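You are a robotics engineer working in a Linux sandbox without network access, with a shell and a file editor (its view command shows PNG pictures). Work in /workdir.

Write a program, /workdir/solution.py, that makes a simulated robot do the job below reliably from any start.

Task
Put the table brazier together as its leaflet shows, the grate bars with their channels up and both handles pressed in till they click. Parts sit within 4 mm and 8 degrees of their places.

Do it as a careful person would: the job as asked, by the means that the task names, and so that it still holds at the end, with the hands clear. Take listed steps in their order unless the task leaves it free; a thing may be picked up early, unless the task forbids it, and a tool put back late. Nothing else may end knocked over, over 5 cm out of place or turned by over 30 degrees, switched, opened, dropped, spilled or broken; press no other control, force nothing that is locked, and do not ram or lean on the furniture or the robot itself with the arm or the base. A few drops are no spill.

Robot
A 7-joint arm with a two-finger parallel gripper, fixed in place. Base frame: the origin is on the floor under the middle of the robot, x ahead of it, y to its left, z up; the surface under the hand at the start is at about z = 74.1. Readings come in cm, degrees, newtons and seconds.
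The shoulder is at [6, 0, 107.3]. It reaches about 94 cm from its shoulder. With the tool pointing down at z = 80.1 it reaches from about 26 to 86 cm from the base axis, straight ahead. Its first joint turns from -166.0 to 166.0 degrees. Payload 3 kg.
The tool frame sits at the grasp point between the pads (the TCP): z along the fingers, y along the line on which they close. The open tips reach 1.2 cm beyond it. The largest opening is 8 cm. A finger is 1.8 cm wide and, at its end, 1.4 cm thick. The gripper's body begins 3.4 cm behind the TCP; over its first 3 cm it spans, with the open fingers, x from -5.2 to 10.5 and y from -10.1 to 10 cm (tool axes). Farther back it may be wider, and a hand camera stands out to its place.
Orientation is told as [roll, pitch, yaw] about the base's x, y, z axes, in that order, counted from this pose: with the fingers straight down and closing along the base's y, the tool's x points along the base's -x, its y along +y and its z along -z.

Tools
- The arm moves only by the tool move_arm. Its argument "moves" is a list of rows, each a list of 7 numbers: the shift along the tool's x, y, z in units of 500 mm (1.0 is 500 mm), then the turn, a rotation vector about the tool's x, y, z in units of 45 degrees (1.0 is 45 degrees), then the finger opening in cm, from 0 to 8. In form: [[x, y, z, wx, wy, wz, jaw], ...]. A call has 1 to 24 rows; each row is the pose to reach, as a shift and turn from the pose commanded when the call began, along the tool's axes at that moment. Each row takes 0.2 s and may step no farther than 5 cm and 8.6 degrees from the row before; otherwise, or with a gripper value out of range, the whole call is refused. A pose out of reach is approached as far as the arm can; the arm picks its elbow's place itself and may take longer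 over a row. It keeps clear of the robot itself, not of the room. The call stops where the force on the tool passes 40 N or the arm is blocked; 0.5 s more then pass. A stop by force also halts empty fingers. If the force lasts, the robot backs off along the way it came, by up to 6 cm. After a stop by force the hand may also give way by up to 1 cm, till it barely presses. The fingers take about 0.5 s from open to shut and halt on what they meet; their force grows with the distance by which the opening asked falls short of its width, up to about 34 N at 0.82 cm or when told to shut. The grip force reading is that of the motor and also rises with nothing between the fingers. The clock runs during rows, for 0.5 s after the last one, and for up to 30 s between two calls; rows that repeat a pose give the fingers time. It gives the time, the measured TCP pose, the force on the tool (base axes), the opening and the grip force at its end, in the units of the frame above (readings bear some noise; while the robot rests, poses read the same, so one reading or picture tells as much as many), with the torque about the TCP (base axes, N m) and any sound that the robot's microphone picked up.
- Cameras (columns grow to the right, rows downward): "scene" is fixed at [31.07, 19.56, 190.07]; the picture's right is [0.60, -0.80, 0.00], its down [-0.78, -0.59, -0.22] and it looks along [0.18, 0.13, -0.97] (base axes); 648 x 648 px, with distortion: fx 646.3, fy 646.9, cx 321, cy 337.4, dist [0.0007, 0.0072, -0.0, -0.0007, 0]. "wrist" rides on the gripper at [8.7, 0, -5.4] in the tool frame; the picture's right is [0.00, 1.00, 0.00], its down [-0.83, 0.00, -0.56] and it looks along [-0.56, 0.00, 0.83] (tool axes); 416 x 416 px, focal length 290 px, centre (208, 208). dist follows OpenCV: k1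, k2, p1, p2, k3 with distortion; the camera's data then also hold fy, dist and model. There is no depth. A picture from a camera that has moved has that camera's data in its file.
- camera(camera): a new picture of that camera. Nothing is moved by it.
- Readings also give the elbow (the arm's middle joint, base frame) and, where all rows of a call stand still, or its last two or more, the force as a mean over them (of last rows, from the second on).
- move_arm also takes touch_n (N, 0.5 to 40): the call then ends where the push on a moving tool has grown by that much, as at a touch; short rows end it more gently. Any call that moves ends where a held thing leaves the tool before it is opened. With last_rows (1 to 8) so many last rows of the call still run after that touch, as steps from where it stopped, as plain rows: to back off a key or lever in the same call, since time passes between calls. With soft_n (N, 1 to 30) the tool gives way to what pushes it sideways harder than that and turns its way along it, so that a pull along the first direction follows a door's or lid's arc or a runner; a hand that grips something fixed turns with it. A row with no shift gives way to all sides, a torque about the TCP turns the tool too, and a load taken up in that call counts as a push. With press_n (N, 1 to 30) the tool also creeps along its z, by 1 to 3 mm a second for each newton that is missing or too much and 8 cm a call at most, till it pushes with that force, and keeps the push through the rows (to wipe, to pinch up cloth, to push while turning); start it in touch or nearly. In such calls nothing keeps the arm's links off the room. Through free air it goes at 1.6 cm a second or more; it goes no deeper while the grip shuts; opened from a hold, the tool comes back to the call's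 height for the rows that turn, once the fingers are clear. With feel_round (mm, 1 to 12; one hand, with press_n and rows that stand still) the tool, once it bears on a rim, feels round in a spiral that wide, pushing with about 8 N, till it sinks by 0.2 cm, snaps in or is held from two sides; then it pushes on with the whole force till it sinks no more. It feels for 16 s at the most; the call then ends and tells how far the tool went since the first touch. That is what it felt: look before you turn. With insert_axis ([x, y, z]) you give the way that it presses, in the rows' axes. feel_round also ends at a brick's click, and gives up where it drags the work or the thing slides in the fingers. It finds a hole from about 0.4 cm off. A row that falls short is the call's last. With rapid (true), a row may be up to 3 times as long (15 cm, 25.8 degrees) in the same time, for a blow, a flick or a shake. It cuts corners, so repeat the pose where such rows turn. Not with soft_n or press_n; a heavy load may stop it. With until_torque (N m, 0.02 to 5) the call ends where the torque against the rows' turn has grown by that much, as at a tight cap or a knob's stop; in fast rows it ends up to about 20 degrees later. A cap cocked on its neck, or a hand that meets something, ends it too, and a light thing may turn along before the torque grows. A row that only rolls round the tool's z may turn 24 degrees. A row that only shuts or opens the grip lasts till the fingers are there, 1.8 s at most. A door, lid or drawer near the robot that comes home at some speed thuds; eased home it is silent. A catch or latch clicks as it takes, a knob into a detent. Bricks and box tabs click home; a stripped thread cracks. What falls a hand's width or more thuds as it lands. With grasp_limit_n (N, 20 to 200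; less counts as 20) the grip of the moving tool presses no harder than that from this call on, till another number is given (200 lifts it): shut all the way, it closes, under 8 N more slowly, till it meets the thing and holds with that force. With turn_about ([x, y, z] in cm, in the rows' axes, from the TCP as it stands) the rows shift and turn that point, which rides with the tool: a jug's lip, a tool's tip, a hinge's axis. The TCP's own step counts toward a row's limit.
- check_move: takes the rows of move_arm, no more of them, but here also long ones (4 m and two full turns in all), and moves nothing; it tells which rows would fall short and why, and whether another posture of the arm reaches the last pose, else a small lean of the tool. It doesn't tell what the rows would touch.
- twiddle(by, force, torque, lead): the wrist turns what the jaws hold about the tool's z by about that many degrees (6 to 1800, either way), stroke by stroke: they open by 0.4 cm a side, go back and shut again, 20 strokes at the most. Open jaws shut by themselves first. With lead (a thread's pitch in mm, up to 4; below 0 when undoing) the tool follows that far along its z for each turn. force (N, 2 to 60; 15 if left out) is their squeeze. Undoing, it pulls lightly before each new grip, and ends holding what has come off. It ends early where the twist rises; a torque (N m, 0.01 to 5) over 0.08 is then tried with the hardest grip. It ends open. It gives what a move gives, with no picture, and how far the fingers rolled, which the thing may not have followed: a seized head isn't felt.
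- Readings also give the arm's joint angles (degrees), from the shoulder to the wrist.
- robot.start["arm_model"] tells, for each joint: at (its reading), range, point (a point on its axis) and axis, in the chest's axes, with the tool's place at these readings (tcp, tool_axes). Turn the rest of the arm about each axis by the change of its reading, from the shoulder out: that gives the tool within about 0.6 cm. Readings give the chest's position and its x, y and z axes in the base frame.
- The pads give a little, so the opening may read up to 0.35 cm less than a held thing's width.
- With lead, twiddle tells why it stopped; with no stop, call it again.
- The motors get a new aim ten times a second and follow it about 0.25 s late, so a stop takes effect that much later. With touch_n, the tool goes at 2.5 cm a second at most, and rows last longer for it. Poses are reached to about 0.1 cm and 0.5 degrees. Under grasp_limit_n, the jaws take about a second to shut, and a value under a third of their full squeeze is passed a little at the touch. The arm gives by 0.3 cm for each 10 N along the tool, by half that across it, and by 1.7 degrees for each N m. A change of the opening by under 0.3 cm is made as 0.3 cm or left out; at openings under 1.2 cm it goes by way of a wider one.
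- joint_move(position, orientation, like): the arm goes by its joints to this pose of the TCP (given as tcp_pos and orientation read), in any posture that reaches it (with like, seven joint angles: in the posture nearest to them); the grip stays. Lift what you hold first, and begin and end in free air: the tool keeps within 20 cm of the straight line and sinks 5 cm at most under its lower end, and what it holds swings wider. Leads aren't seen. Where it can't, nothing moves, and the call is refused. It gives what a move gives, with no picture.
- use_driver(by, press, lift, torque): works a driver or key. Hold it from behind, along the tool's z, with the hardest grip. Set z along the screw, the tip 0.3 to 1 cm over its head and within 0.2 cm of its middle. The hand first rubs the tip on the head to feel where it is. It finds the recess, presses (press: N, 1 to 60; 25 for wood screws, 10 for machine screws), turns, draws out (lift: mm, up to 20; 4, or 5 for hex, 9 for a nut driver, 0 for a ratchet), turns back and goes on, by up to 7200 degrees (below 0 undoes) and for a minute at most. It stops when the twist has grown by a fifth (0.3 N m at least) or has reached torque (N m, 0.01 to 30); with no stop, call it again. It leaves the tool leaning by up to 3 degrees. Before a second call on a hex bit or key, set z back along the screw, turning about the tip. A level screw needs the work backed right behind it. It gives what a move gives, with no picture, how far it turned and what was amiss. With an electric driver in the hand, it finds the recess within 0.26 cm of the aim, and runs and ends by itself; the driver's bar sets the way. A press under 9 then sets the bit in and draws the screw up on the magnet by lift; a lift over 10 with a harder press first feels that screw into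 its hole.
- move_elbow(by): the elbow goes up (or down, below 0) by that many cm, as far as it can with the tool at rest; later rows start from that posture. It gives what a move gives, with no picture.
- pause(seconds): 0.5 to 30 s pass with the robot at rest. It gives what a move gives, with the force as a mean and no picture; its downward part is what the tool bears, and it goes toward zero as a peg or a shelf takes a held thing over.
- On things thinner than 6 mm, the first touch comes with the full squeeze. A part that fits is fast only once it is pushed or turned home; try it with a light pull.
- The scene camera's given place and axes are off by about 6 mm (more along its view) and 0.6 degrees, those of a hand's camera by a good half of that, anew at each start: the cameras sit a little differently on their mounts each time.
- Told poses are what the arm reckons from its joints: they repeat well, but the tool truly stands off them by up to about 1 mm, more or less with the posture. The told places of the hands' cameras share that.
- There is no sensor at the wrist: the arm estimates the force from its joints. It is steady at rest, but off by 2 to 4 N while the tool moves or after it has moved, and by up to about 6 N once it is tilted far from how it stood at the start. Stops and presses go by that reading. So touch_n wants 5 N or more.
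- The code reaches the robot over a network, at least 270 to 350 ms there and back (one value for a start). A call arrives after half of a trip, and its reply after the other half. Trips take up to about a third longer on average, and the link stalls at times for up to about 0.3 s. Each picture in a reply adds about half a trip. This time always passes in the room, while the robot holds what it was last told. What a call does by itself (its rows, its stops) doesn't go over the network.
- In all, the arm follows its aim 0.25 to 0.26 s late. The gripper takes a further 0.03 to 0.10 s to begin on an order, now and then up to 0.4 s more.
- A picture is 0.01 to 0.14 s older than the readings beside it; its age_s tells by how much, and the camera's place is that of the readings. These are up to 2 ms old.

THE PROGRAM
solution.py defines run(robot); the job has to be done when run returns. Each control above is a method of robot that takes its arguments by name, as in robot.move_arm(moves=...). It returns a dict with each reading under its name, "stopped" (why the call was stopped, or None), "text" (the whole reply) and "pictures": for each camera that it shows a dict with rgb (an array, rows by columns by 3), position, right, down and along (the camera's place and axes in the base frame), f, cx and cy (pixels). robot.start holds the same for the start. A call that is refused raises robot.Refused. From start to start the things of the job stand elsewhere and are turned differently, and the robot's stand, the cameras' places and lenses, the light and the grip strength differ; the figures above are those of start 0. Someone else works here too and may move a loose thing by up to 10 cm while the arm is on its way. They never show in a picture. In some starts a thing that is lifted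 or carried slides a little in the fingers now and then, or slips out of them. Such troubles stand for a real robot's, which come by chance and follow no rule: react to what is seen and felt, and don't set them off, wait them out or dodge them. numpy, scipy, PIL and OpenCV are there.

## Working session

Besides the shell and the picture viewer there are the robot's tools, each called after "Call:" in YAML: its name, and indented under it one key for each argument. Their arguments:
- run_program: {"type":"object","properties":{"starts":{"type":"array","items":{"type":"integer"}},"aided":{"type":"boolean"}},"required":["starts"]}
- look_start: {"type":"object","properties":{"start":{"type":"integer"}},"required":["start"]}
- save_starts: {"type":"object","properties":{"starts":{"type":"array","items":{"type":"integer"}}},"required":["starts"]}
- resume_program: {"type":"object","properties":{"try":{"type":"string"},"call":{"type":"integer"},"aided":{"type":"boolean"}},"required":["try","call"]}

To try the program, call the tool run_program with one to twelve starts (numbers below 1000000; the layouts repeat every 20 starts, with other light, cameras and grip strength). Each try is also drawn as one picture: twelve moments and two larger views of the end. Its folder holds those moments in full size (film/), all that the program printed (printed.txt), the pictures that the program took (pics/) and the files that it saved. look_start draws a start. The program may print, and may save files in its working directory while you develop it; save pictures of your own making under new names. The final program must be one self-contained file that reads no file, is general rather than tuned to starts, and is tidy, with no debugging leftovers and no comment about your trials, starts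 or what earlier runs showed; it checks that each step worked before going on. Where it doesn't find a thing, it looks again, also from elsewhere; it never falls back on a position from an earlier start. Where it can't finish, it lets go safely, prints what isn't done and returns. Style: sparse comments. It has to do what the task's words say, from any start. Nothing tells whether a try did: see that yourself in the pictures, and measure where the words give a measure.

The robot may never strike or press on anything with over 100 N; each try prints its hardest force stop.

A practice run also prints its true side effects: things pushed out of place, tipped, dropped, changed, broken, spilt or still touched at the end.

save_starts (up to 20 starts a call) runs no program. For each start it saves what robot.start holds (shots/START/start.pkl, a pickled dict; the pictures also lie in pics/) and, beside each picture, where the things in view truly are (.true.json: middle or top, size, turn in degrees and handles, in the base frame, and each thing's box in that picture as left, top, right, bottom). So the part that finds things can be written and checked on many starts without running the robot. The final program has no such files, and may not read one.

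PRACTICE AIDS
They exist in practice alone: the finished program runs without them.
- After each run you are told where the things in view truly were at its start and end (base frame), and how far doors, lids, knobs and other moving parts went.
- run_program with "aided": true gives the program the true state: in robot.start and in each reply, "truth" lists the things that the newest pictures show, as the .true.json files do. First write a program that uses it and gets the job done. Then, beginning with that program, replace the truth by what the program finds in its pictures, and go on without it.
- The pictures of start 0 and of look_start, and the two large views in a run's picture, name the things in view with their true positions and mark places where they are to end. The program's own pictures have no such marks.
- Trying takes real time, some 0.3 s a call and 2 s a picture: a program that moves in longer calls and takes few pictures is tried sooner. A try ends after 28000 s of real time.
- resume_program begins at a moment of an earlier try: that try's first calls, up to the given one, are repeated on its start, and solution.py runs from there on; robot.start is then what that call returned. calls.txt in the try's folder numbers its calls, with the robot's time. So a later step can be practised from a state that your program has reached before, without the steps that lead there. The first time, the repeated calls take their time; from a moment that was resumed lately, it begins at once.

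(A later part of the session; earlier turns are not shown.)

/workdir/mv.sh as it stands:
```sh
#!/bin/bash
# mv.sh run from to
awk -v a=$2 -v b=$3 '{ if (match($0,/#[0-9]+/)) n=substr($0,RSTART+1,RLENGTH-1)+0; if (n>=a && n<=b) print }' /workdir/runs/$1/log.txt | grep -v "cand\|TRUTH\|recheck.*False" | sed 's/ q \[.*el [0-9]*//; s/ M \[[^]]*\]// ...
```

```bash
cd /workdir && grep -h " n2 .*jaw 4.6[0-9] " runs/047*/log.txt | sed 's/.*\] \(\[[^]]*\]\) miss.*F \(\[[^]]*\]\).*jaw \([0-9.]* [0-9.]* [0-9.]*\).*/\1 \2 \3/; s/  */ /g' | awk '{printf "%s; ", $0}'; echo; ./mv.sh 047_start111 63 72;  ./mv.sh 047_start115 126 135; ./mv.sh 047_start115 28 66 | grep -v "mv#"; ./mv.sh 047_start108 449 468
```

```text
[ 3.9 -0.1 5.1] [0.2 1.7 2.1] 4.65 4.69 0.1; [-4.1 0.1 5.2] [0.5 1.1 1.6] 4.65 4.69 0.1; [ 0. -0.1 5.6] [0.8 3. 3.4] 4.65 4.69 0.0; [-0.2 -0.4 5.2] [1.1 0.3 2.1] 4.65 4.69 0.0; [ 4.2 0. -6.5] [-1.5 -0.8 -0.1] 4.65 4.65 0.1; [-4.1 0.4 -6.7] [-2.5 1.1 -0.7] 4.65 4.65 0.1; [ 0. 0.4 -6.8] [-1.1 0.9 0.2] 4.65 4.65 0.0; [ 0.3 12.3 -6.6] [ 0.1 -0.8 0.2] 4.65 4.65 0.2; [ 4.1 0.3 -5.7] [-0.1 -0.6 0.4] 4.65 4.68 0.0; [-4.1 -0.2 -5.6] [-0.5 0.6 1.8] 4.65 4.68 0.1; [-0.1 0.1 -5.7] [ 0.8 -0.6 0.6] 4.65 4.68 0.1; [ 0.1 0.1 -5.7] [1. 1. 2.] 4.65 4.68 0.1; [ 4.1 0.4 -0.4] [0.5 0.9 0.5] 4.65 4.65 0.0; [-4.3 0.3 -0.4] [-0.3 1.5 2.4] 4.65 5.0 0.0; [-4.2 0.3 -0.4] [-0.3 1.6 0.8] 4.65 4.62 0.0; [-0.1 -0.4 -0.1] [ 0.3 -0.2 0.2] 4.65 4.65 0.1; [-0.5 0.3 -0.2] [-1.2 1. 1. ] 4.66 4.72 0.1; [4. 0.3 4.5] [1.2 1.2 1.1] 4.65 4.67 0.0; [-7.8 -0.2 4.5] [ 1.9 1.3 -0.4] 4.65 4.59 0.2; [-0.1 -0.4 4.3] [ 1.6 1.1 -0.4] 4.65 4.67 0.1; [0.1 0.1 4.2] [-0.2 2.7 -0.8] 4.65 4.67 0.0; [ 4.1 -0.2 -0.2] [0.5 0. 0.4] 4.65 4.67 0.0; [-4.2 -0.4 -0.5] [-0.2 0.6 -0.3] 4.65 4.67 0.1; [ 0. -0.1 -0.6] [ 0.3 0.3 -0.8] 4.65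 4.67 0.1; [ 4.1 -0.3 4.1] [-1.3 -1.3 0.2] 4.65 4.68 0.0; [-3.9 0.1 4.2] [ 0.5 -1.2 1.3] 4.65 4.68 0.1; [0. 0.1 4.3] [ 0.5 -0.1 0.3] 4.65 4.68 0.1; [-0.1 0.1 4. ] [ 0.1 -0.9 -0.6] 4.65 4.68 0.0; [ 4.1 -0.1 -2.1] [-0.9 -0.2 0.1] 4.65 4.67 0.0; [-4.2 0.1 -2.5] [-1.7 3.8 0.4] 4.65 4.98 0.0; [-4.2 0.2 -2.5] [-0.6 0.7 0.4] 4.65 4.67 0.1; [-0.3 0.4 -1.7] [-0.9 -0. 0.6] 4.65 4.67 0.0; 
 mv#63 t138.7 n21 [69.37 3.76 86.85] [-3.3 0.3 0.2] F [-0.5 -1. -1. ] jaw 0.0 4.38 38.8 
 mv#64 t140.2 n4 [69.46 3.69 84.42] [-3.3 0.3 -0.3] F [-1.1 1.6 0.4] jaw 0.0 4.38 39.1 
 #65 hold firebrick moved [-0.03 -0. 0.05 0. 0.04 0.08] support 0.83 err [-0.04 -0.02 -0.03] tilt 3.17 4
 #65 pan pan moved [-0. -0.01 0. 0. -0. 0. ] support 0.52 err [-0.02 -0.09 -0.07] tilt 0.01 0
 mv#66 t142.8 n4 [69.43 3.69 83.75] [-3.8 -0.1 -0.3] F [-0.7 2. -1.5] jaw 0.0 4.38 39.4 
 mv#67 t143.8 n1 [69.46 3.81 83.34] [-3.9 -0.1 -0.3] F [-0.3 -0.4 -1.5] jaw 0.0 4.38 39.0 
 mv#68 t146.2 n8 [69.44 3.74 81.59] [-4.1 0.4 -0.3] F [0.6 0.3 0.3] jaw 0.0 4.38 39.2 {'touch_n': 6} 
seated -0.06 [0.6 0.3 0.3]
 mv#69 t147.2 n1 [69.44 3.75 81.62] [-4.1 0.3 -0.3] F [0.6 0.2 0.2] jaw 0.0 4.38 38.9 
 mv#70 t148.4 n2 [69.52 3.79 81.54] [-4.3 0.3 -0.4] F [-0.3 1.5 2.4] jaw 4.65 5.0 0.0 stopped in row 2: the force on the tool passed its limit at 40 N (the 
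 mv#71 t149.7 n2 [69.5 3.79 81.55] [-4.2 0.3 -0.4] F [-0.3 1.6 0.8] jaw 4.65 4.62 0.0 
 mv#72 t151.9 n7 [69.47 3.76 84.11] [-4.2 0.3 -0.4] F [-0.3 0.7 -1.5] jaw 4.65 4.62 0.0 
 mv#126 t354.3 n7 [51. -34.65 80.32] [0.1 0. 86.5] F [-2.4 -0.4 -2.1] jaw 0.0 4.37 28.8 
put [-0. 0. 0.45 -4. -0. -0. ] [0.14 1.95] 50.76 -42.96
 mv#127 t360.3 n22 [65.12 -5.77 85.53] [-3.3 0.1 -1.9] F [-2. 0. -2.2] jaw 0.0 4.37 28.9 
 #128 hold firebrick moved [0.02 -0.01 0.04 0.01 -0.27 0.08] support 0.82 err [-0.04 0.02 -0.05] tilt 3.29 3
 #128 pan pan moved [0.01 -0.02 0. 0. -0. -0. ] support 0.52 err [-0.02 -0.01 -0.1 ] tilt 0.0 0
 mv#129 t363.0 n4 [65.16 -5.73 84.85] [-4. 0.2 -1.9] F [-0.8 0.6 -1.4] jaw 0.0 4.37 28.4 
 mv#130 t364.2 n1 [65.13 -5.7 84.36] [-4. 0.2 -2.4] F [0.2 0.3 -0.6] jaw 0.0 4.37 28.8 
 mv#131 t366.7 n8 [65.1 -5.76 82.61] [-4. 0.3 -2.4] F [-0.2 2. -1.7] jaw 0.0 4.37 29.3 {'touch_n': 6} 
seated -0.07 [-0.2 2. -1.7]
 mv#132 t367.8 n1 [65.09 -5.76 82.66] [-4. 0.2 -2.4] F [-0.9 2.3 -2.3] jaw 0.0 4.37 29.3 
 mv#133 t368.9 n2 [65.04 -5.67 82.61] [-4.2 0.1 -2.5] F [-1.7 3.8 0.4] jaw 4.65 4.98 0.0 stopped in row 2: the force on the tool passed its limit at 40 N (the 
 mv#134 t370.7 n2 [65.04 -5.69 82.62] [-4.2 0.2 -2.5] F [-0.6 0.7 0.4] jaw 4.65 4.67 0.1 
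 mv#135 t373.0 n7 [65.14 -5.65 85.21] [-4.2 0.1 -2.5] F [-0.8 0. 0. ] jaw 4.65 4.67 0.1 
calibrated [0.15 -0.02 -0.39 0.12 0.19 -0.35] [63.18 3.53 74.55 -0. 0. -92.04] 0.56
stock firebrick 0.85 [28.71 -19.96 0.89] 0.4
stock firebrick 0.84 [38.68 -10.85 0.87] 1.33
stock firebrick 0.82 [36.6 8.67 0.77] 10.62
stock grease pot 0.78 [21.7 -19.09 0.98] 0.31
stock gutter 0.7 [-2.27 -22.36 0.93] 0.34
stock comb 0.7 [-2.12 -17.94 0.89] 0.4
stock firebrick 0.69 [-29.48 14.88 1.16] 3.57
stock handle 0.69 [21.75 2.11 0.9 ] 0.15
stock handle 0.68 [21.74 -9.38 0.9 ] 0.16
stock grate bar 0.66 [-32.89 -8.19 2.15] 0.09
stock grate bar 0.65 [-33.09 -4.77 2.09] 0.19
stock grate bar 0.65 [-33.37 2.01 2.12] 0.38
stock grate bar 0.65 [-32.72 -11.59 2.22] 0.43
stock comb 0.65 [-1.98 -14.13 0.91] 0.78
stock grate bar 0.65 [-33.53 5.42 2.1 ] 0.43
stock grate bar 0.63 [-33.22 -1.37 2.08] 0.25
stock grate bar 0.61 [-33.69 8.82 2.1 ] 0.43
NOTE survey
 #39 pan pan moved [0. 0.04 -0. 0. 0. -0. ] support 0.59 err [-0.03 0.02 -0.1 ] tilt 0.0 0
stock firebrick 0.85 [28.71 -19.94 0.89] 0.47
stock firebrick 0.84 [38.69 -10.86 0.87] 1.57
stock firebrick 0.83 [36.61 8.68 0.74] 10.84
stock grease pot 0.78 [21.7 -19.09 0.96] 0.21
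stock gutter 0.71 [-2.28 -22.36 0.94] 0.3
stock handle 0.71 [21.74 -9.39 0.89] 0.14
stock firebrick 0.71 [-29.29 8.08 1.14] 4.75
stock comb 0.69 [-2.12 -17.95 0.91] 0.51
stock handle 0.68 [21.75 2.12 0.87] 0.15
stock grate bar 0.66 [-32.9 -8.2 2.15] 0.11
stock grate bar 0.66 [-32.72 -11.61 2.23] 0.69
stock grate bar 0.66 [-33.37 2.02 2.08] 0.36
stock grate bar 0.65 [-33.85 12.3 2. ] 1.23
stock comb 0.64 [-1.98 -14.15 0.93] 0.77
stock grate bar 0.63 [-33.07 -4.77 2.06] 0.48
stock grate bar 0.63 [-33.24 -1.37 2.05] 0.17
NOTE sign grate bar 0.37
 mv#449 t912.7 n7 [60.92 -0.71 85.91] [0. 0.1 1.2] F [-0.9 0.4 0.7] jaw 0.0 1.98 43.8 
put [0. 0. -0. 0. -0. 0.] [0.79 5.39] 63.42 -72.4
 mv#450 t918.0 n21 [66.89 38.93 93.3 ] [0. -0.2 5. ] F [-1.9 1.7 4.2] jaw 0.0 1.98 43.6 
 #451 hold handle moved [-0.08 -0.08 -0.06 -0.54 0.55 0.07] support 0.78
 #451 pan pan moved [-0.03 0.04 0. -0. 0. -0.02] support 0.45 err [-0.02 -0.08 -0.02] tilt 0.01 0
 mv#452 t920.9 n4 [66.84 39.1 92.77] [0.1 -0.6 5.4] F [0. 1.6 2.4] jaw 0.0 1.98 44.3 
 mv#453 t921.9 n1 [66.88 39.05 92.31] [0.6 -0.7 4.9] F [-0.7 3. 2. ] jaw 0.0 1.98 44.4 
 mv#454 t923.8 n16 [66.81 39.05 91.67] [0.5 -0.6 4.9] F [0.3 1.5 0.6] jaw 0.0 1.98 44.7 {'touch_n': 6} stopped in row 5: touch
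seated 2.93 [0.3 1.5 0.6]
 mv#455 t925.4 n4 [66.82 39.05 93.34] [0.6 -0.6 5.4] F [-0.3 0.6 3.3] jaw 0.0 1.98 44.3 
 #456 hold handle moved [-0.1 -0.01 0.01 -0.09 0.62 0.04] support 0.79
 #456 pan pan moved [0.01 0. 0. -0. 0. 0.01] support 0.43 err [-0.01 -0.08 -0.02] tilt 0.01 0
 mv#457 t928.3 n4 [66.85 39.06 92.67] [0.6 -1.1 5.4] F [-0.8 2.1 2.3] jaw 0.0 1.98 43.8 
 mv#458 t929.4 n1 [66.85 39.07 92.3 ] [0.6 -1.1 5.4] F [1.7 2.5 2.5] jaw 0.0 1.98 43.8 
 mv#459 t931.1 n16 [66.83 39.05 91.73] [0.6 -1.2 5.4] F [-0.7 1. 2.3] jaw 0.0 1.98 43.6 {'touch_n': 6} stopped in row 5: touch
seated 3.0 [-0.7 1. 2.3]
 mv#460 t938.2 n3 [66.57 38.82 88.79] [0.8 -2. 5.4] F [-1.3 1.6 7.2] jaw 0.0 1.98 44.2 {'press_n': 8, 'feel_round': 2, 'insert_axis': [0.020942419883357075, stopped in ro
seated 0.06 [-1.29 1.65 7.17] wriggled
 mv#461 t939.3 n1 [66.57 38.82 88.79] [0.8 -2. 5.4] F [0.5 3.3 2.5] jaw 0.0 1.98 44.0 
 mv#462 t940.5 n2 [66.56 38.82 88.78] [0.8 -2. 5.4] F [-0. 3. 2.2] jaw 2.5 2.48 0.0 
 mv#463 t942.9 n8 [66.6 38.88 92.26] [0.8 -2. 5.4] F [0. 2. 1.1] jaw 2.5 2.48 0.1 
 mv#464 t944.6 n4 [66.89 39.03 93.72] [0.3 -0.1 5.4] F [-1.3 1. 4.3] jaw 0.0 0.0 34.0 
 mv#465 t948.1 n15 [66.88 39.1 91.28] [-0.2 -0.1 5.5] F [0.6 0.4 4.1] jaw 0.0 0.0 33.8 {'touch_n': 6} stopped in row 13: touch
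 mv#466 t949.3 n2 [66.92 39.18 91.19] [0.2 -0.3 5.5] F [-2.7 -0.6 24.5] jaw 0.0 0.0 33.7 {'press_n': 30} 
 mv#467 t950.5 n2 [66.86 39.07 91.1 ] [0.1 -0.1 5.5] F [-9.2 -5.2 31.1] jaw 0.0 0.0 34.2 {'press_n': 30} {'heard': 'snap'}
pressed -0.03 [-9.2 -5.2 31.1] snap
 mv#468 t952.6 n6 [66.81 38.99 92.66] [-0.2 -0.1 5.5] F [0.4 0.6 2. ] jaw 0.0 0.0 34.5 
```

```bash
cd /workdir && wc -l src/*.py && grep -n "def take_stock" -A70 src/*.py | head -150
```

```text
   188 src/a_geom.py
   131 src/b_parts.py
   331 src/c_view.py
   197 src/d_find.py
   159 src/e_arm.py
   531 src/f_plan.py
   676 src/g_job.py
  2213 total
src/g_job.py:139:    def take_stock(self, views):
src/g_job.py-140-        """Adds the missing parts that the pictures show standing on the trays."""
src/g_job.py-141-        bench, found = self.bench, []
src/g_job.py-142-
src/g_job.py-143-        def wanted(T):
src/g_job.py-144-            x, y, _ = carry(inv(bench.pan.pose), T[:3, 3])
src/g_job.py-145-            return (abs(x) > 15.7 or y < -11.5) and bench.before_leaflets(T[:3, 3]) > 1
src/g_job.py-146-
src/g_job.py-147-        for kind in filter(bench.lacks, KIT):
src/g_job.py-148-            frame = above(bench.frame, STANDING.get(kind, TRAY))
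src/g_job.py-149-            model, screens = Part(kind, frame).model, [(PAN.shape, bench.pan.pose)]
src/g_job.py-150-            found += [(q, kind, T) for q, T in find_parts(model, views, frame, KIT[kind], screens, wanted)]
src/g_job.py-151-        for _, kind, T in sorted(found, key=first, reverse=True):
src/g_job.py-152-            taken = any(max(overlap(kind, T, p.kind, p.pose), overlap(p.kind, p.pose, kind, T)) > 0.3
src/g_job.py-153-                        for p in bench.parts)
src/g_job.py-154-            if not taken and bench.lacks(kind):
src/g_job.py-155-                bench.parts.append(Part(kind, T))
src/g_job.py-156-                bench.stands += [Part(STANDS[kind], T)] if kind in STANDS else []
src/g_job.py-157-                log("stock", kind.name, _, untwist(inv(bench.frame) @ T)[:3], tilt_of(T))  #dev
src/g_job.py-158-
src/g_job.py-159-    def survey(self):
src/g_job.py-160-        """Finds the pan and the parts on the trays anew."""
src/g_job.py-161-        log("NOTE survey")  #dev
src/g_job.py-162-        bench = self.bench
src/g_job.py-163-        views = self.find_pan_again() + self.tour([station for station in STATIONS if not station[0][2]])
src/g_job.py-164-        stands, bench.stands, bench.parts = bench.stands, [], [p for p in bench.parts if p.place or p.stray]
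src/g_job.py-165-        self.take_stock(views)
src/g_job.py-166-        bench.keep_stands(stands)
src/g_job.py-167-        if any(map(bench.lacks, KIT)):
src/g_job.py-168-            self.find_strays(views + self.tour([station for station in STATIONS if station[0][2]]))
src/g_job.py-169-
src/g_job.py-170-    def review(self, spot):
src/g_job.py-171-        """Sees how things lie round a spot where something has happened."""
src/g_job.py-172-        bench, known, views = self.bench, list(self.bench.parts), self.circle(spot)
src/g_job.py-173-        log_review(self, spot, views)  #dev
src/g_job.py-174-        self.reviewed = spot
src/g_job.py-175-        self.check_pan(views)
src/g_job.py-176-        self.find_strays(views)
src/g_job.py-177-        unsure = [part for part in known if not self.recheck(part, views)]
src/g_job.py-178-        if unsure:
src/g_job.py-179-            bench.parts = [part for part in bench.parts if part not in unsure]
src/g_job.py-180-            self.find_strays(views, unsure)
src/g_job.py-181-        for part in unsure:
src/g_job.py-182-            there = support(part.model.plain(), part.pose, views, bench.screens(part)) > 0.4
src/g_job.py-183-            log("NOTE unsure", part.kind.name, there)  #dev
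src/g_job.py-184-            if there and bench.lacks(part.kind) and bench.can_lie(part):
src/g_job.py-185-                bench.parts.append(part)
src/g_job.py-186-
src/g_job.py-187-    def recheck(self, part, views):
src/g_job.py-188-        """Follows a part that may have been nudged; false if the pictures leave it in doubt."""
src/g_job.py-189-        kind, screens = part.model.plain(), self.bench.screens(part)
src/g_job.py-190-        if exposure(kind, part.pose, views, screens) < (2 if part.place else 1.2):
src/g_job.py-191-            return True
src/g_job.py-192-        T = fit(kind, part.pose, views, ANY_POSE, screens, (2, 1.3))
src/g_job.py-193-        quality = support(kind, T, views, screens)
src/g_job.py-194-        seen = quality > (0.5 if part.kind is HANDLE else 0.62)
src/g_job.py-195-        change = np.linalg.norm(carry(T, kind.shape.corners) - carry(part.pose, kind.shape.corners), axis=1).mean()
src/g_job.py-196-        if seen and change > 0.3:
src/g_job.py-197-            part.pose, part.stray = T, part.stray or not part.mounted or tilt_of(T) > 10
src/g_job.py-198-            self.examine(part)
src/g_job.py-199-        log("  recheck", kind.name, quality, tilt_of(T), part.stray, part.place and part.place.name)  #dev
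src/g_job.py-200-        return seen
src/g_job.py-201-
src/g_job.py-202-    def find_strays(self, views, unsure=()):
src/g_job.py-203-        """Adds the missing parts that the pictures show, however they lie."""
src/g_job.py-204-        bench = self.bench
src/g_job.py-205-        for kind in KIT:
src/g_job.py-206-            while bench.lacks(kind):
src/g_job.py-207-                screens = bench.screens(None)
src/g_job.py-208-                poses = find_anywhere(kind, views, screens, bench.may_be_part)
src/g_job.py-209-                poses += [T for p in unsure if p.kind is kind for T in rolled_fits(kind, p.pose, views, screens)]
```

```bash
cd /workdir && cat src/b_parts.py && sed -n 1,138p src/g_job.py
```

```text
# ---------------------------------------------------------------- the kit
# The pan's frame: on the bench under the middle of its board, x to the right, y to the back.
# A part's frame: the middle of its foot, x along its length.

BOARD, FLOOR, RIM, TRAY = 2.0, 5.9, 9.9, 0.9
MIDDLE, DRAIN = 2.28, -7.92
BAYS = (-9.3, -3.1, 3.1, 9.3)
SLOTS, SLOT_FLOOR = (MIDDLE + 5.9, MIDDLE - 5.9), 8.1
BRACKET, SOCKET, SOCKET_FLOOR = 7.8, 14.6, 6.65
NOTCH, GRATE, BAR_MIDDLE, GRIP = 2.42, 10.55, 1.29, 7.6


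def pan_shape():
    front, back, walls = MIDDLE - 7.3, MIDDLE + 7.3, (5.55, RIM)
    whole = [box(15.58, 10.63, (0, 1.83)), box(13.6, (front + 0.3, back - 0.3), (5.55, FLOOR)),
             box(13.6, (front, front + 0.3), walls), box(13.6, (back - 0.3, back), walls),
             rod(2.37, 2, (1.83, 2.63), (0, DRAIN))]
    half = [box((13.6, 13.9), (front, back), walls), box((10.8, 12.9), (DRAIN - 1.55, front), (7.4, BRACKET)),
            box((12.65, 12.9), (DRAIN - 1.33, DRAIN + 1.33), (BRACKET, 8.7))]
    lines = [hoop(2.06, 2.63, (0, DRAIN))]
    for s in (-1, 1):
        half += [rod(0.71, 2, (6.47, RIM), (SOCKET, MIDDLE + 4 * s)),
                 box((10.8, 12.9), (DRAIN + 1.33 * s, DRAIN + 1.55 * s), (BRACKET, 8.7))]
        for y in SLOTS:
            cheek = [(0.3, FLOOR), (0.75, FLOOR), (0.75, RIM), (0.46, RIM), (0.3, RIM - 0.4)]
            half.append(prism([(y + s * a, b) for a, b in cheek], 0, (12.85, 13.6)))
        for x in BAYS[2:]:
            half += [box((x + 2.37 * s, x + 2.57 * s), (MIDDLE - 5.38, MIDDLE + 5.38), (FLOOR, 6.4)),
                     box((x - 2.37, x + 2.37), (MIDDLE + 5.18 * s, MIDDLE + 5.38 * s), (FLOOR, 6.4))]
    half += [box((12.85, 13.6), (y - 0.3, y + 0.3), (FLOOR, SLOT_FLOOR)) for y in SLOTS]
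    return Shape(whole + both_ends(half), lines, step=0.6)


def comb_shape():
    teeth = [prism([(x - 1.27, NOTCH), (min(x + 1.27, 13.5), NOTCH), (min(x + 0.22, 13.5), 3.47),
                    (x - 0.22, 3.47)], 1, 0.25) for x in np.arange(1.5, 14, 3)]
    return Shape([box(13.5, 0.25, (0, NOTCH))] + both_ends(teeth))


def bar_shape():
    side = [prism([(0.17, 0), (0.85, 0.6), (0.7, 0.7), (0.14, 0.13)], 0, 9.5),
            prism([(0.85, 0.6), (0.85, 1.47), (0.7, 1.47), (0.7, 0.7)], 0, 9.5)]
    keel = prism([(0.17, 0), (0.14, 0.13), (-0.14, 0.13), (-0.17, 0)], 0, 9.5)
    return Shape(side + [s * [1, -1, 1] for s in side] + [keel])


def gutter_shape():
    walls = [box(12.5, (0.91 * s, 1.2 * s), (0.27, 1.77)) for s in (-1, 1)]
    return Shape([box(12.5, 1.2, (0, 0.27))] + walls + both_ends([box((12.21, 12.5), 0.91, (0.27, 1.77))]))


def handle_shape():
    grip = np.vstack([rod(1.05, 0, 4.57, (0, GRIP)), rod(0.92, 0, 4.69, (0, GRIP))])
    leg = np.vstack([rod(0.3, 2, (0.24, GRIP), (4, 0)), rod(0.13, 2, (0, 1), (4, 0))])
    return Shape([grip] + both_ends([leg]))


def bright(r, g, b):
    return np.log(r + g + 40) / 0.25


def dark(r, g, b):
    return -np.log(2 * r + g + 40) / 0.5


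def blue(r, g, b):
    return (b - r) / (r + b + 30) / 0.35


def grey(r, g, b):
    return -abs(b - r) / (r + b + 30) / 0.15


def orange(r, g, b):
    return (np.minimum(r, 1.4 * g) - b) / (r + b + 60) / 0.14


class Kind:
    """A kind of part: its model, the tint that sets it off, its bounding blocks and footprint."""

    def __init__(self, name, shape, tint, half, height, blocks=None, repeats=()):
        self.name, self.shape, self.tint, self.half, self.height = name, shape, tint, half, height
        self.repeats = repeats  # shifts along its length after which it looks much the same
        self.cue = None if tint is bright else tint
        self.middle = np.array([0, 0, GRIP if tint is orange else height / 2])
        blocks = blocks or [box(*half, (0, height))]
        self.blocks = np.array([[(b.max(0) + b.min(0)) / 2, (b.max(0) - b.min(0)) / 2] for b in blocks])
        if half[0] == half[1]:
            a = np.arange(48) * np.pi / 24
            self.rim = np.c_[np.cos(a), np.sin(a), np.cos(a), np.sin(a)] * [*half, 1 / 48, 1 / 48]
        else:
            ends = min(0.4, 2 * half[1] / half[0])
            self.rim = np.array([row for t in np.linspace(-0.95, 0.95, 60) for s in (-1, 1) for row in (
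                [t * half[0], s * half[1], 0, s * (1 - ends) / 120],
                [s * half[0], t * half[1], s * ends / 120, 0])])

    def plain(self):
        """The same kind, to be seen against any ground."""
        other = copy.copy(self)
        other.cue = None
        return other


PAN = Kind("pan", pan_shape(), dark, (13.9, 7.3), RIM, [
    box(15.7, 10.75, (0, BOARD)), box(13.9, (MIDDLE - 7.3, MIDDLE + 7.3), (0, FLOOR + 0.5)),
    box(13.9, (MIDDLE - 7.3, MIDDLE - 7), (0, RIM)), box(13.9, (MIDDLE + 7, MIDDLE + 7.3), (0, RIM)),
    *both_ends([box((13.6, 15.3), (MIDDLE - 7.3, MIDDLE + 7.3), (0, RIM)),
                box((10.8, 12.9), (DRAIN - 1.55, MIDDLE - 7.3), (7.4, 8.7))])])
BRICK = Kind("firebrick", Shape([box(5, 2.2, (0, 1.87))]), bright, (5, 2.2), 2.0)
POT = Kind("grease pot", Shape([rod(1.9, 2, (0.05, 3.17))], [hoop(1.58, 3.17)]), blue, (1.9, 1.9), 3.2)
GUTTER = Kind("gutter", gutter_shape(), blue, (12.5, 1.2), 1.8)
COMB = Kind("comb", comb_shape(), dark, (13.5, 0.25), 3.45, repeats=(-3, 3))
BAR = Kind("grate bar", bar_shape(), grey, (9.5, 0.85), 1.5)
HANDLE = Kind("handle", handle_shape(), orange, (4.69, 1.0), GRIP + 1.05)
KIT = {BRICK: 4, POT: 1, GUTTER: 1, COMB: 2, BAR: 9, HANDLE: 2}

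# What parts stand in on their trays, in the part's frame, and how high over the bench if not on the tray.
STANDS = {BAR: Kind("rack", None, None, (6.6, 2.1), 1.1, both_ends([box((5.4, 6.6), 2.1, (-1.2, 1.1))])),
          COMB: Kind("blocks", None, None, (14.5, 1.15), 1.6,
                     [box(14.5, 1.15, (-TRAY, -0.3)), *both_ends([box((8.4, 11), 0.9, (0, 1.6))])]),
          HANDLE: Kind("pegs", Shape(both_ends([rod(0.75, 2, (0, 3), (4, 0))])), None, (4.7, 0.7), 3.0,
                       both_ends([box((3.3, 4.7), 0.7, (0, 3))]))}
STANDING = {BAR: 2.1}
PEGGED = copy.copy(HANDLE)
PEGGED.shape = Shape(HANDLE.shape.solids + STANDS[HANDLE].shape.solids)

FINGER = Shape([box(0.86, (0, 0.938), (-0.53, 0.99)), box(0.86, (0.95, 1.44), (-0.53, 0.99))],
               blind=[prism([(0.8, -0.56), (1.6, -0.56), (1.5, -2.2), (2.7, -2.2)], 0, 0.9),
                      box(1.3, (0.9, 2.7), (-4, -2))], step=0.15)


# ---------------------------------------------------------------- the job

# Camera stations in the pan's frame: target, heading, slant and distance.
STATIONS = [((32, -12, 0), 0, 8, 30), ((30, 1, 0), 0, 20, 30), ((7, 0, 7), 0, 25, 22), ((7, 0, 7), -65, 25, 22),
            ((0, -17, 0), 0, 12, 30), ((-7, 0, 7), 0, 25, 22), ((-30, 1, 0), 0, 20, 30), ((-32, -12, 0), 0, 8, 30),
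            ((-30, -7, 0), 90, 20, 30), ((-7, 0, 7), 90, 35, 22), ((0, -17, 0), 90, 10, 30), ((7, 0, 7), 90, 5, 22),
            ((30, -7, 0), 90, 20, 30)]
UPRIGHT = [1, 1, 1, 0.01, 0.01, 2]
NUDGES = ((0, 0), (0, 0), (0.12, 0), (-0.12, 0), (0, 0.12), (0, -0.12))


class Job:
    def __init__(self, robot):
        self.robot, self.arm = robot, Arm(robot)
        self.errors = {"scene": np.eye(4), "wrist": np.eye(4)}
        self.bench = self.held = self.hold = self.pinch = self.taken = self.reviewed = None
        self.clicked, self.doubts, self.tries = set(), [], 0

    # -- moving

    def travel(self, target, jaw=None):
        arm, top = self.arm, self.bench.frame[2, 3] + CEILING
        if abs(arm.reading["joint angles"][2]) > 85 and not self.held and abs(target - arm.aim).max() > 12:
            log("NOTE unwind")  #dev
            arm.unwind(top)
        try:
            self.go_round(target, jaw)
        except Stuck:
            log("NOTE stuck")  #dev
            arm.unwind(top)
            self.go_round(target, jaw)

    def go_round(self, target, jaw):
        """Goes to the target, with a load no higher than it takes to clear everything."""
        arm, bench = self.arm, self.bench
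        jaw = arm.jaw if jaw is None or self.held else jaw
        openings = {arm.opening} if self.held or abs(jaw - arm.opening) < 0.5 else {arm.opening, jaw}

        def free(T):
            gaps = [min(bench.room(T, opening, self.held)) for opening in openings]
            if self.held:
                gaps.append(bench.distances(carry(T @ self.hold, self.held.kind.shape.points), self.held).min())
            return min(gaps) > 1.0

        change = untwist(inv(arm.aim) @ target)
        shares = np.linspace(0, 1, int(np.linalg.norm(change[:3]) / 2 + np.linalg.norm(change[3:]) / 8) + 3)
        low, top = min(arm.aim[2, 3], target[2, 3]), bench.frame[2, 3] + CEILING
        if not self.held and len(shares) > 11:
            low = max(low, top - 8)
        for height in [*np.arange(low, top, 1.5), top]:
            start, end = (above(T, max(0, height - T[2, 3])) for T in (arm.aim, target))
            if all(free(T) for T in between(start, end, shares)):
                break
        start = above(start, min(0, top - start[2, 3]))
        if jaw != arm.jaw and start[2, 3] > arm.aim[2, 3]:
            arm.follow(start)
        way = [T for T, other in ((start, arm.aim), (end, target)) if abs(T[2, 3] - other[2, 3]) > 0.2]
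        arm.follow(*way, target, jaw=jaw)

    def within_reach(self, pose):
        excess = wrist_turn(pose) - np.clip(wrist_turn(pose), -140, 140)
        pose = level(pose[:3, 3], -excess) @ shift(*-pose[:3, 3]) @ pose
        for _ in range(40):
            if stretch(pose) > REACH - 2:
                pose = shift(*unit(SHOULDER[:2] - pose[:2, 3])) @ pose
            elif stretch(pose) < 29:
                pose = shift(*unit(pose[:2, 3] - SHOULDER[:2])) @ pose
            elif min(self.bench.room(pose, 8)) < 1 and pose[2, 3] < self.bench.frame[2, 3] + CEILING - 1:
                pose = above(pose, 1)
            else:
                break
        return pose

    # -- looking

    def look(self):
        picture = self.robot.camera(camera="wrist")["pictures"]["wrist"]
        return View(picture, "wrist", self.errors, self.arm.opening)

    def look_from(self, pose):
        if self.bench:
            self.travel(self.within_reach(pose), 8)
        else:
            self.arm.follow(pose, jaw=8)
        return self.look()

    def look_along(self, part, yaw, aside, height, back=0):
        frame = level(part.centre, yaw)
        aside *= np.sign(frame[:2, 1] @ frame[:2, 3]) * (1 if stretch(frame @ DOWN) < 36 else -1)
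        ahead = min(0, 6.5 - part.kind.half[0]) - back
        return self.look_from(frame @ shift(ahead, aside, part.kind.height / 2 + height) @ DOWN)

    def overview(self, heading, offsets=(30, 0, -30)):
        side = 1 if azimuth(self.arm.pose[:3, 3]) > heading else -1
        headings = [heading + side * a for a in offsets]
        targets = [carry(level([*SHOULDER[:2], BENCH_GUESS], a), [55, 0, 0]) for a in headings]
        return [self.look_from(looking(target, a, 28, 50)) for target, a in zip(targets, headings)]

    def tour(self, stations):
        frame = self.bench.frame
        order = 1 if carry(inv(frame), self.arm.pose[:3, 3])[0] > 0 else -1
        return [self.look_from(looking(carry(frame, target), yaw_of(frame) + 90 + yaw, slant, distance))
                for target, yaw, slant, distance in stations[::order]][::order]

    def circle(self, spot):
        """Pictures of a spot from all the sides that the wrist allows."""
        x, y, _ = carry(inv(self.bench.pan.pose), spot)
        height = 6 if abs(x) < 20 and y > -12 else 1
        target = [*spot[:2], self.bench.frame[2, 3] + height]
        return [self.look_from(looking(target, azimuth(spot) + yaw, slant, 29 - height))
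                for yaw, slant in ((-60, 30), (0, 32), (30, 2), (60, 30), (125, 25))]

    # -- keeping track of things

    def prepare(self):
        scene = View(self.robot.camera(camera="scene")["pictures"]["scene"], "scene", self.errors)
        heading = azimuth(seen_spot(scene, BENCH_GUESS))
        for offsets in ((30, 0, -30), (-45, -15, 15, 45), (70, 55, -55, -70)):
            wide = self.overview(heading, offsets)
            find_fingers(wide)
            quality, pan = find_pan(wide, BENCH_GUESS)
            log("pan", quality, untwist(pan))  #dev
            if quality > 0.38:
                break
        else:
            raise Mishap("the pan was not found")
        self.bench = Bench(pan, find_leaflets(wide, pan))
        views = self.tour(STATIONS)
        close = [view for view, station in zip(views, STATIONS) if station[0][2]]
        pan = fit(PAN, pan, wide + close, UPRIGHT, spreads=(5, 3))
        pan = calibrate(PAN, pan, wide + close, UPRIGHT, [0.5] * 6)
        log("calibrated", untwist(self.errors["wrist"]), untwist(pan), support(PAN, pan, close))  #dev
        self.bench = Bench(pan, find_leaflets(wide, pan))
        self.take_stock(wide + [view for view in views if view not in close])
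        self.bench.homes = [p.pose for p in self.bench.parts if p.kind is BRICK and tilt_of(p.pose) < 4]
```

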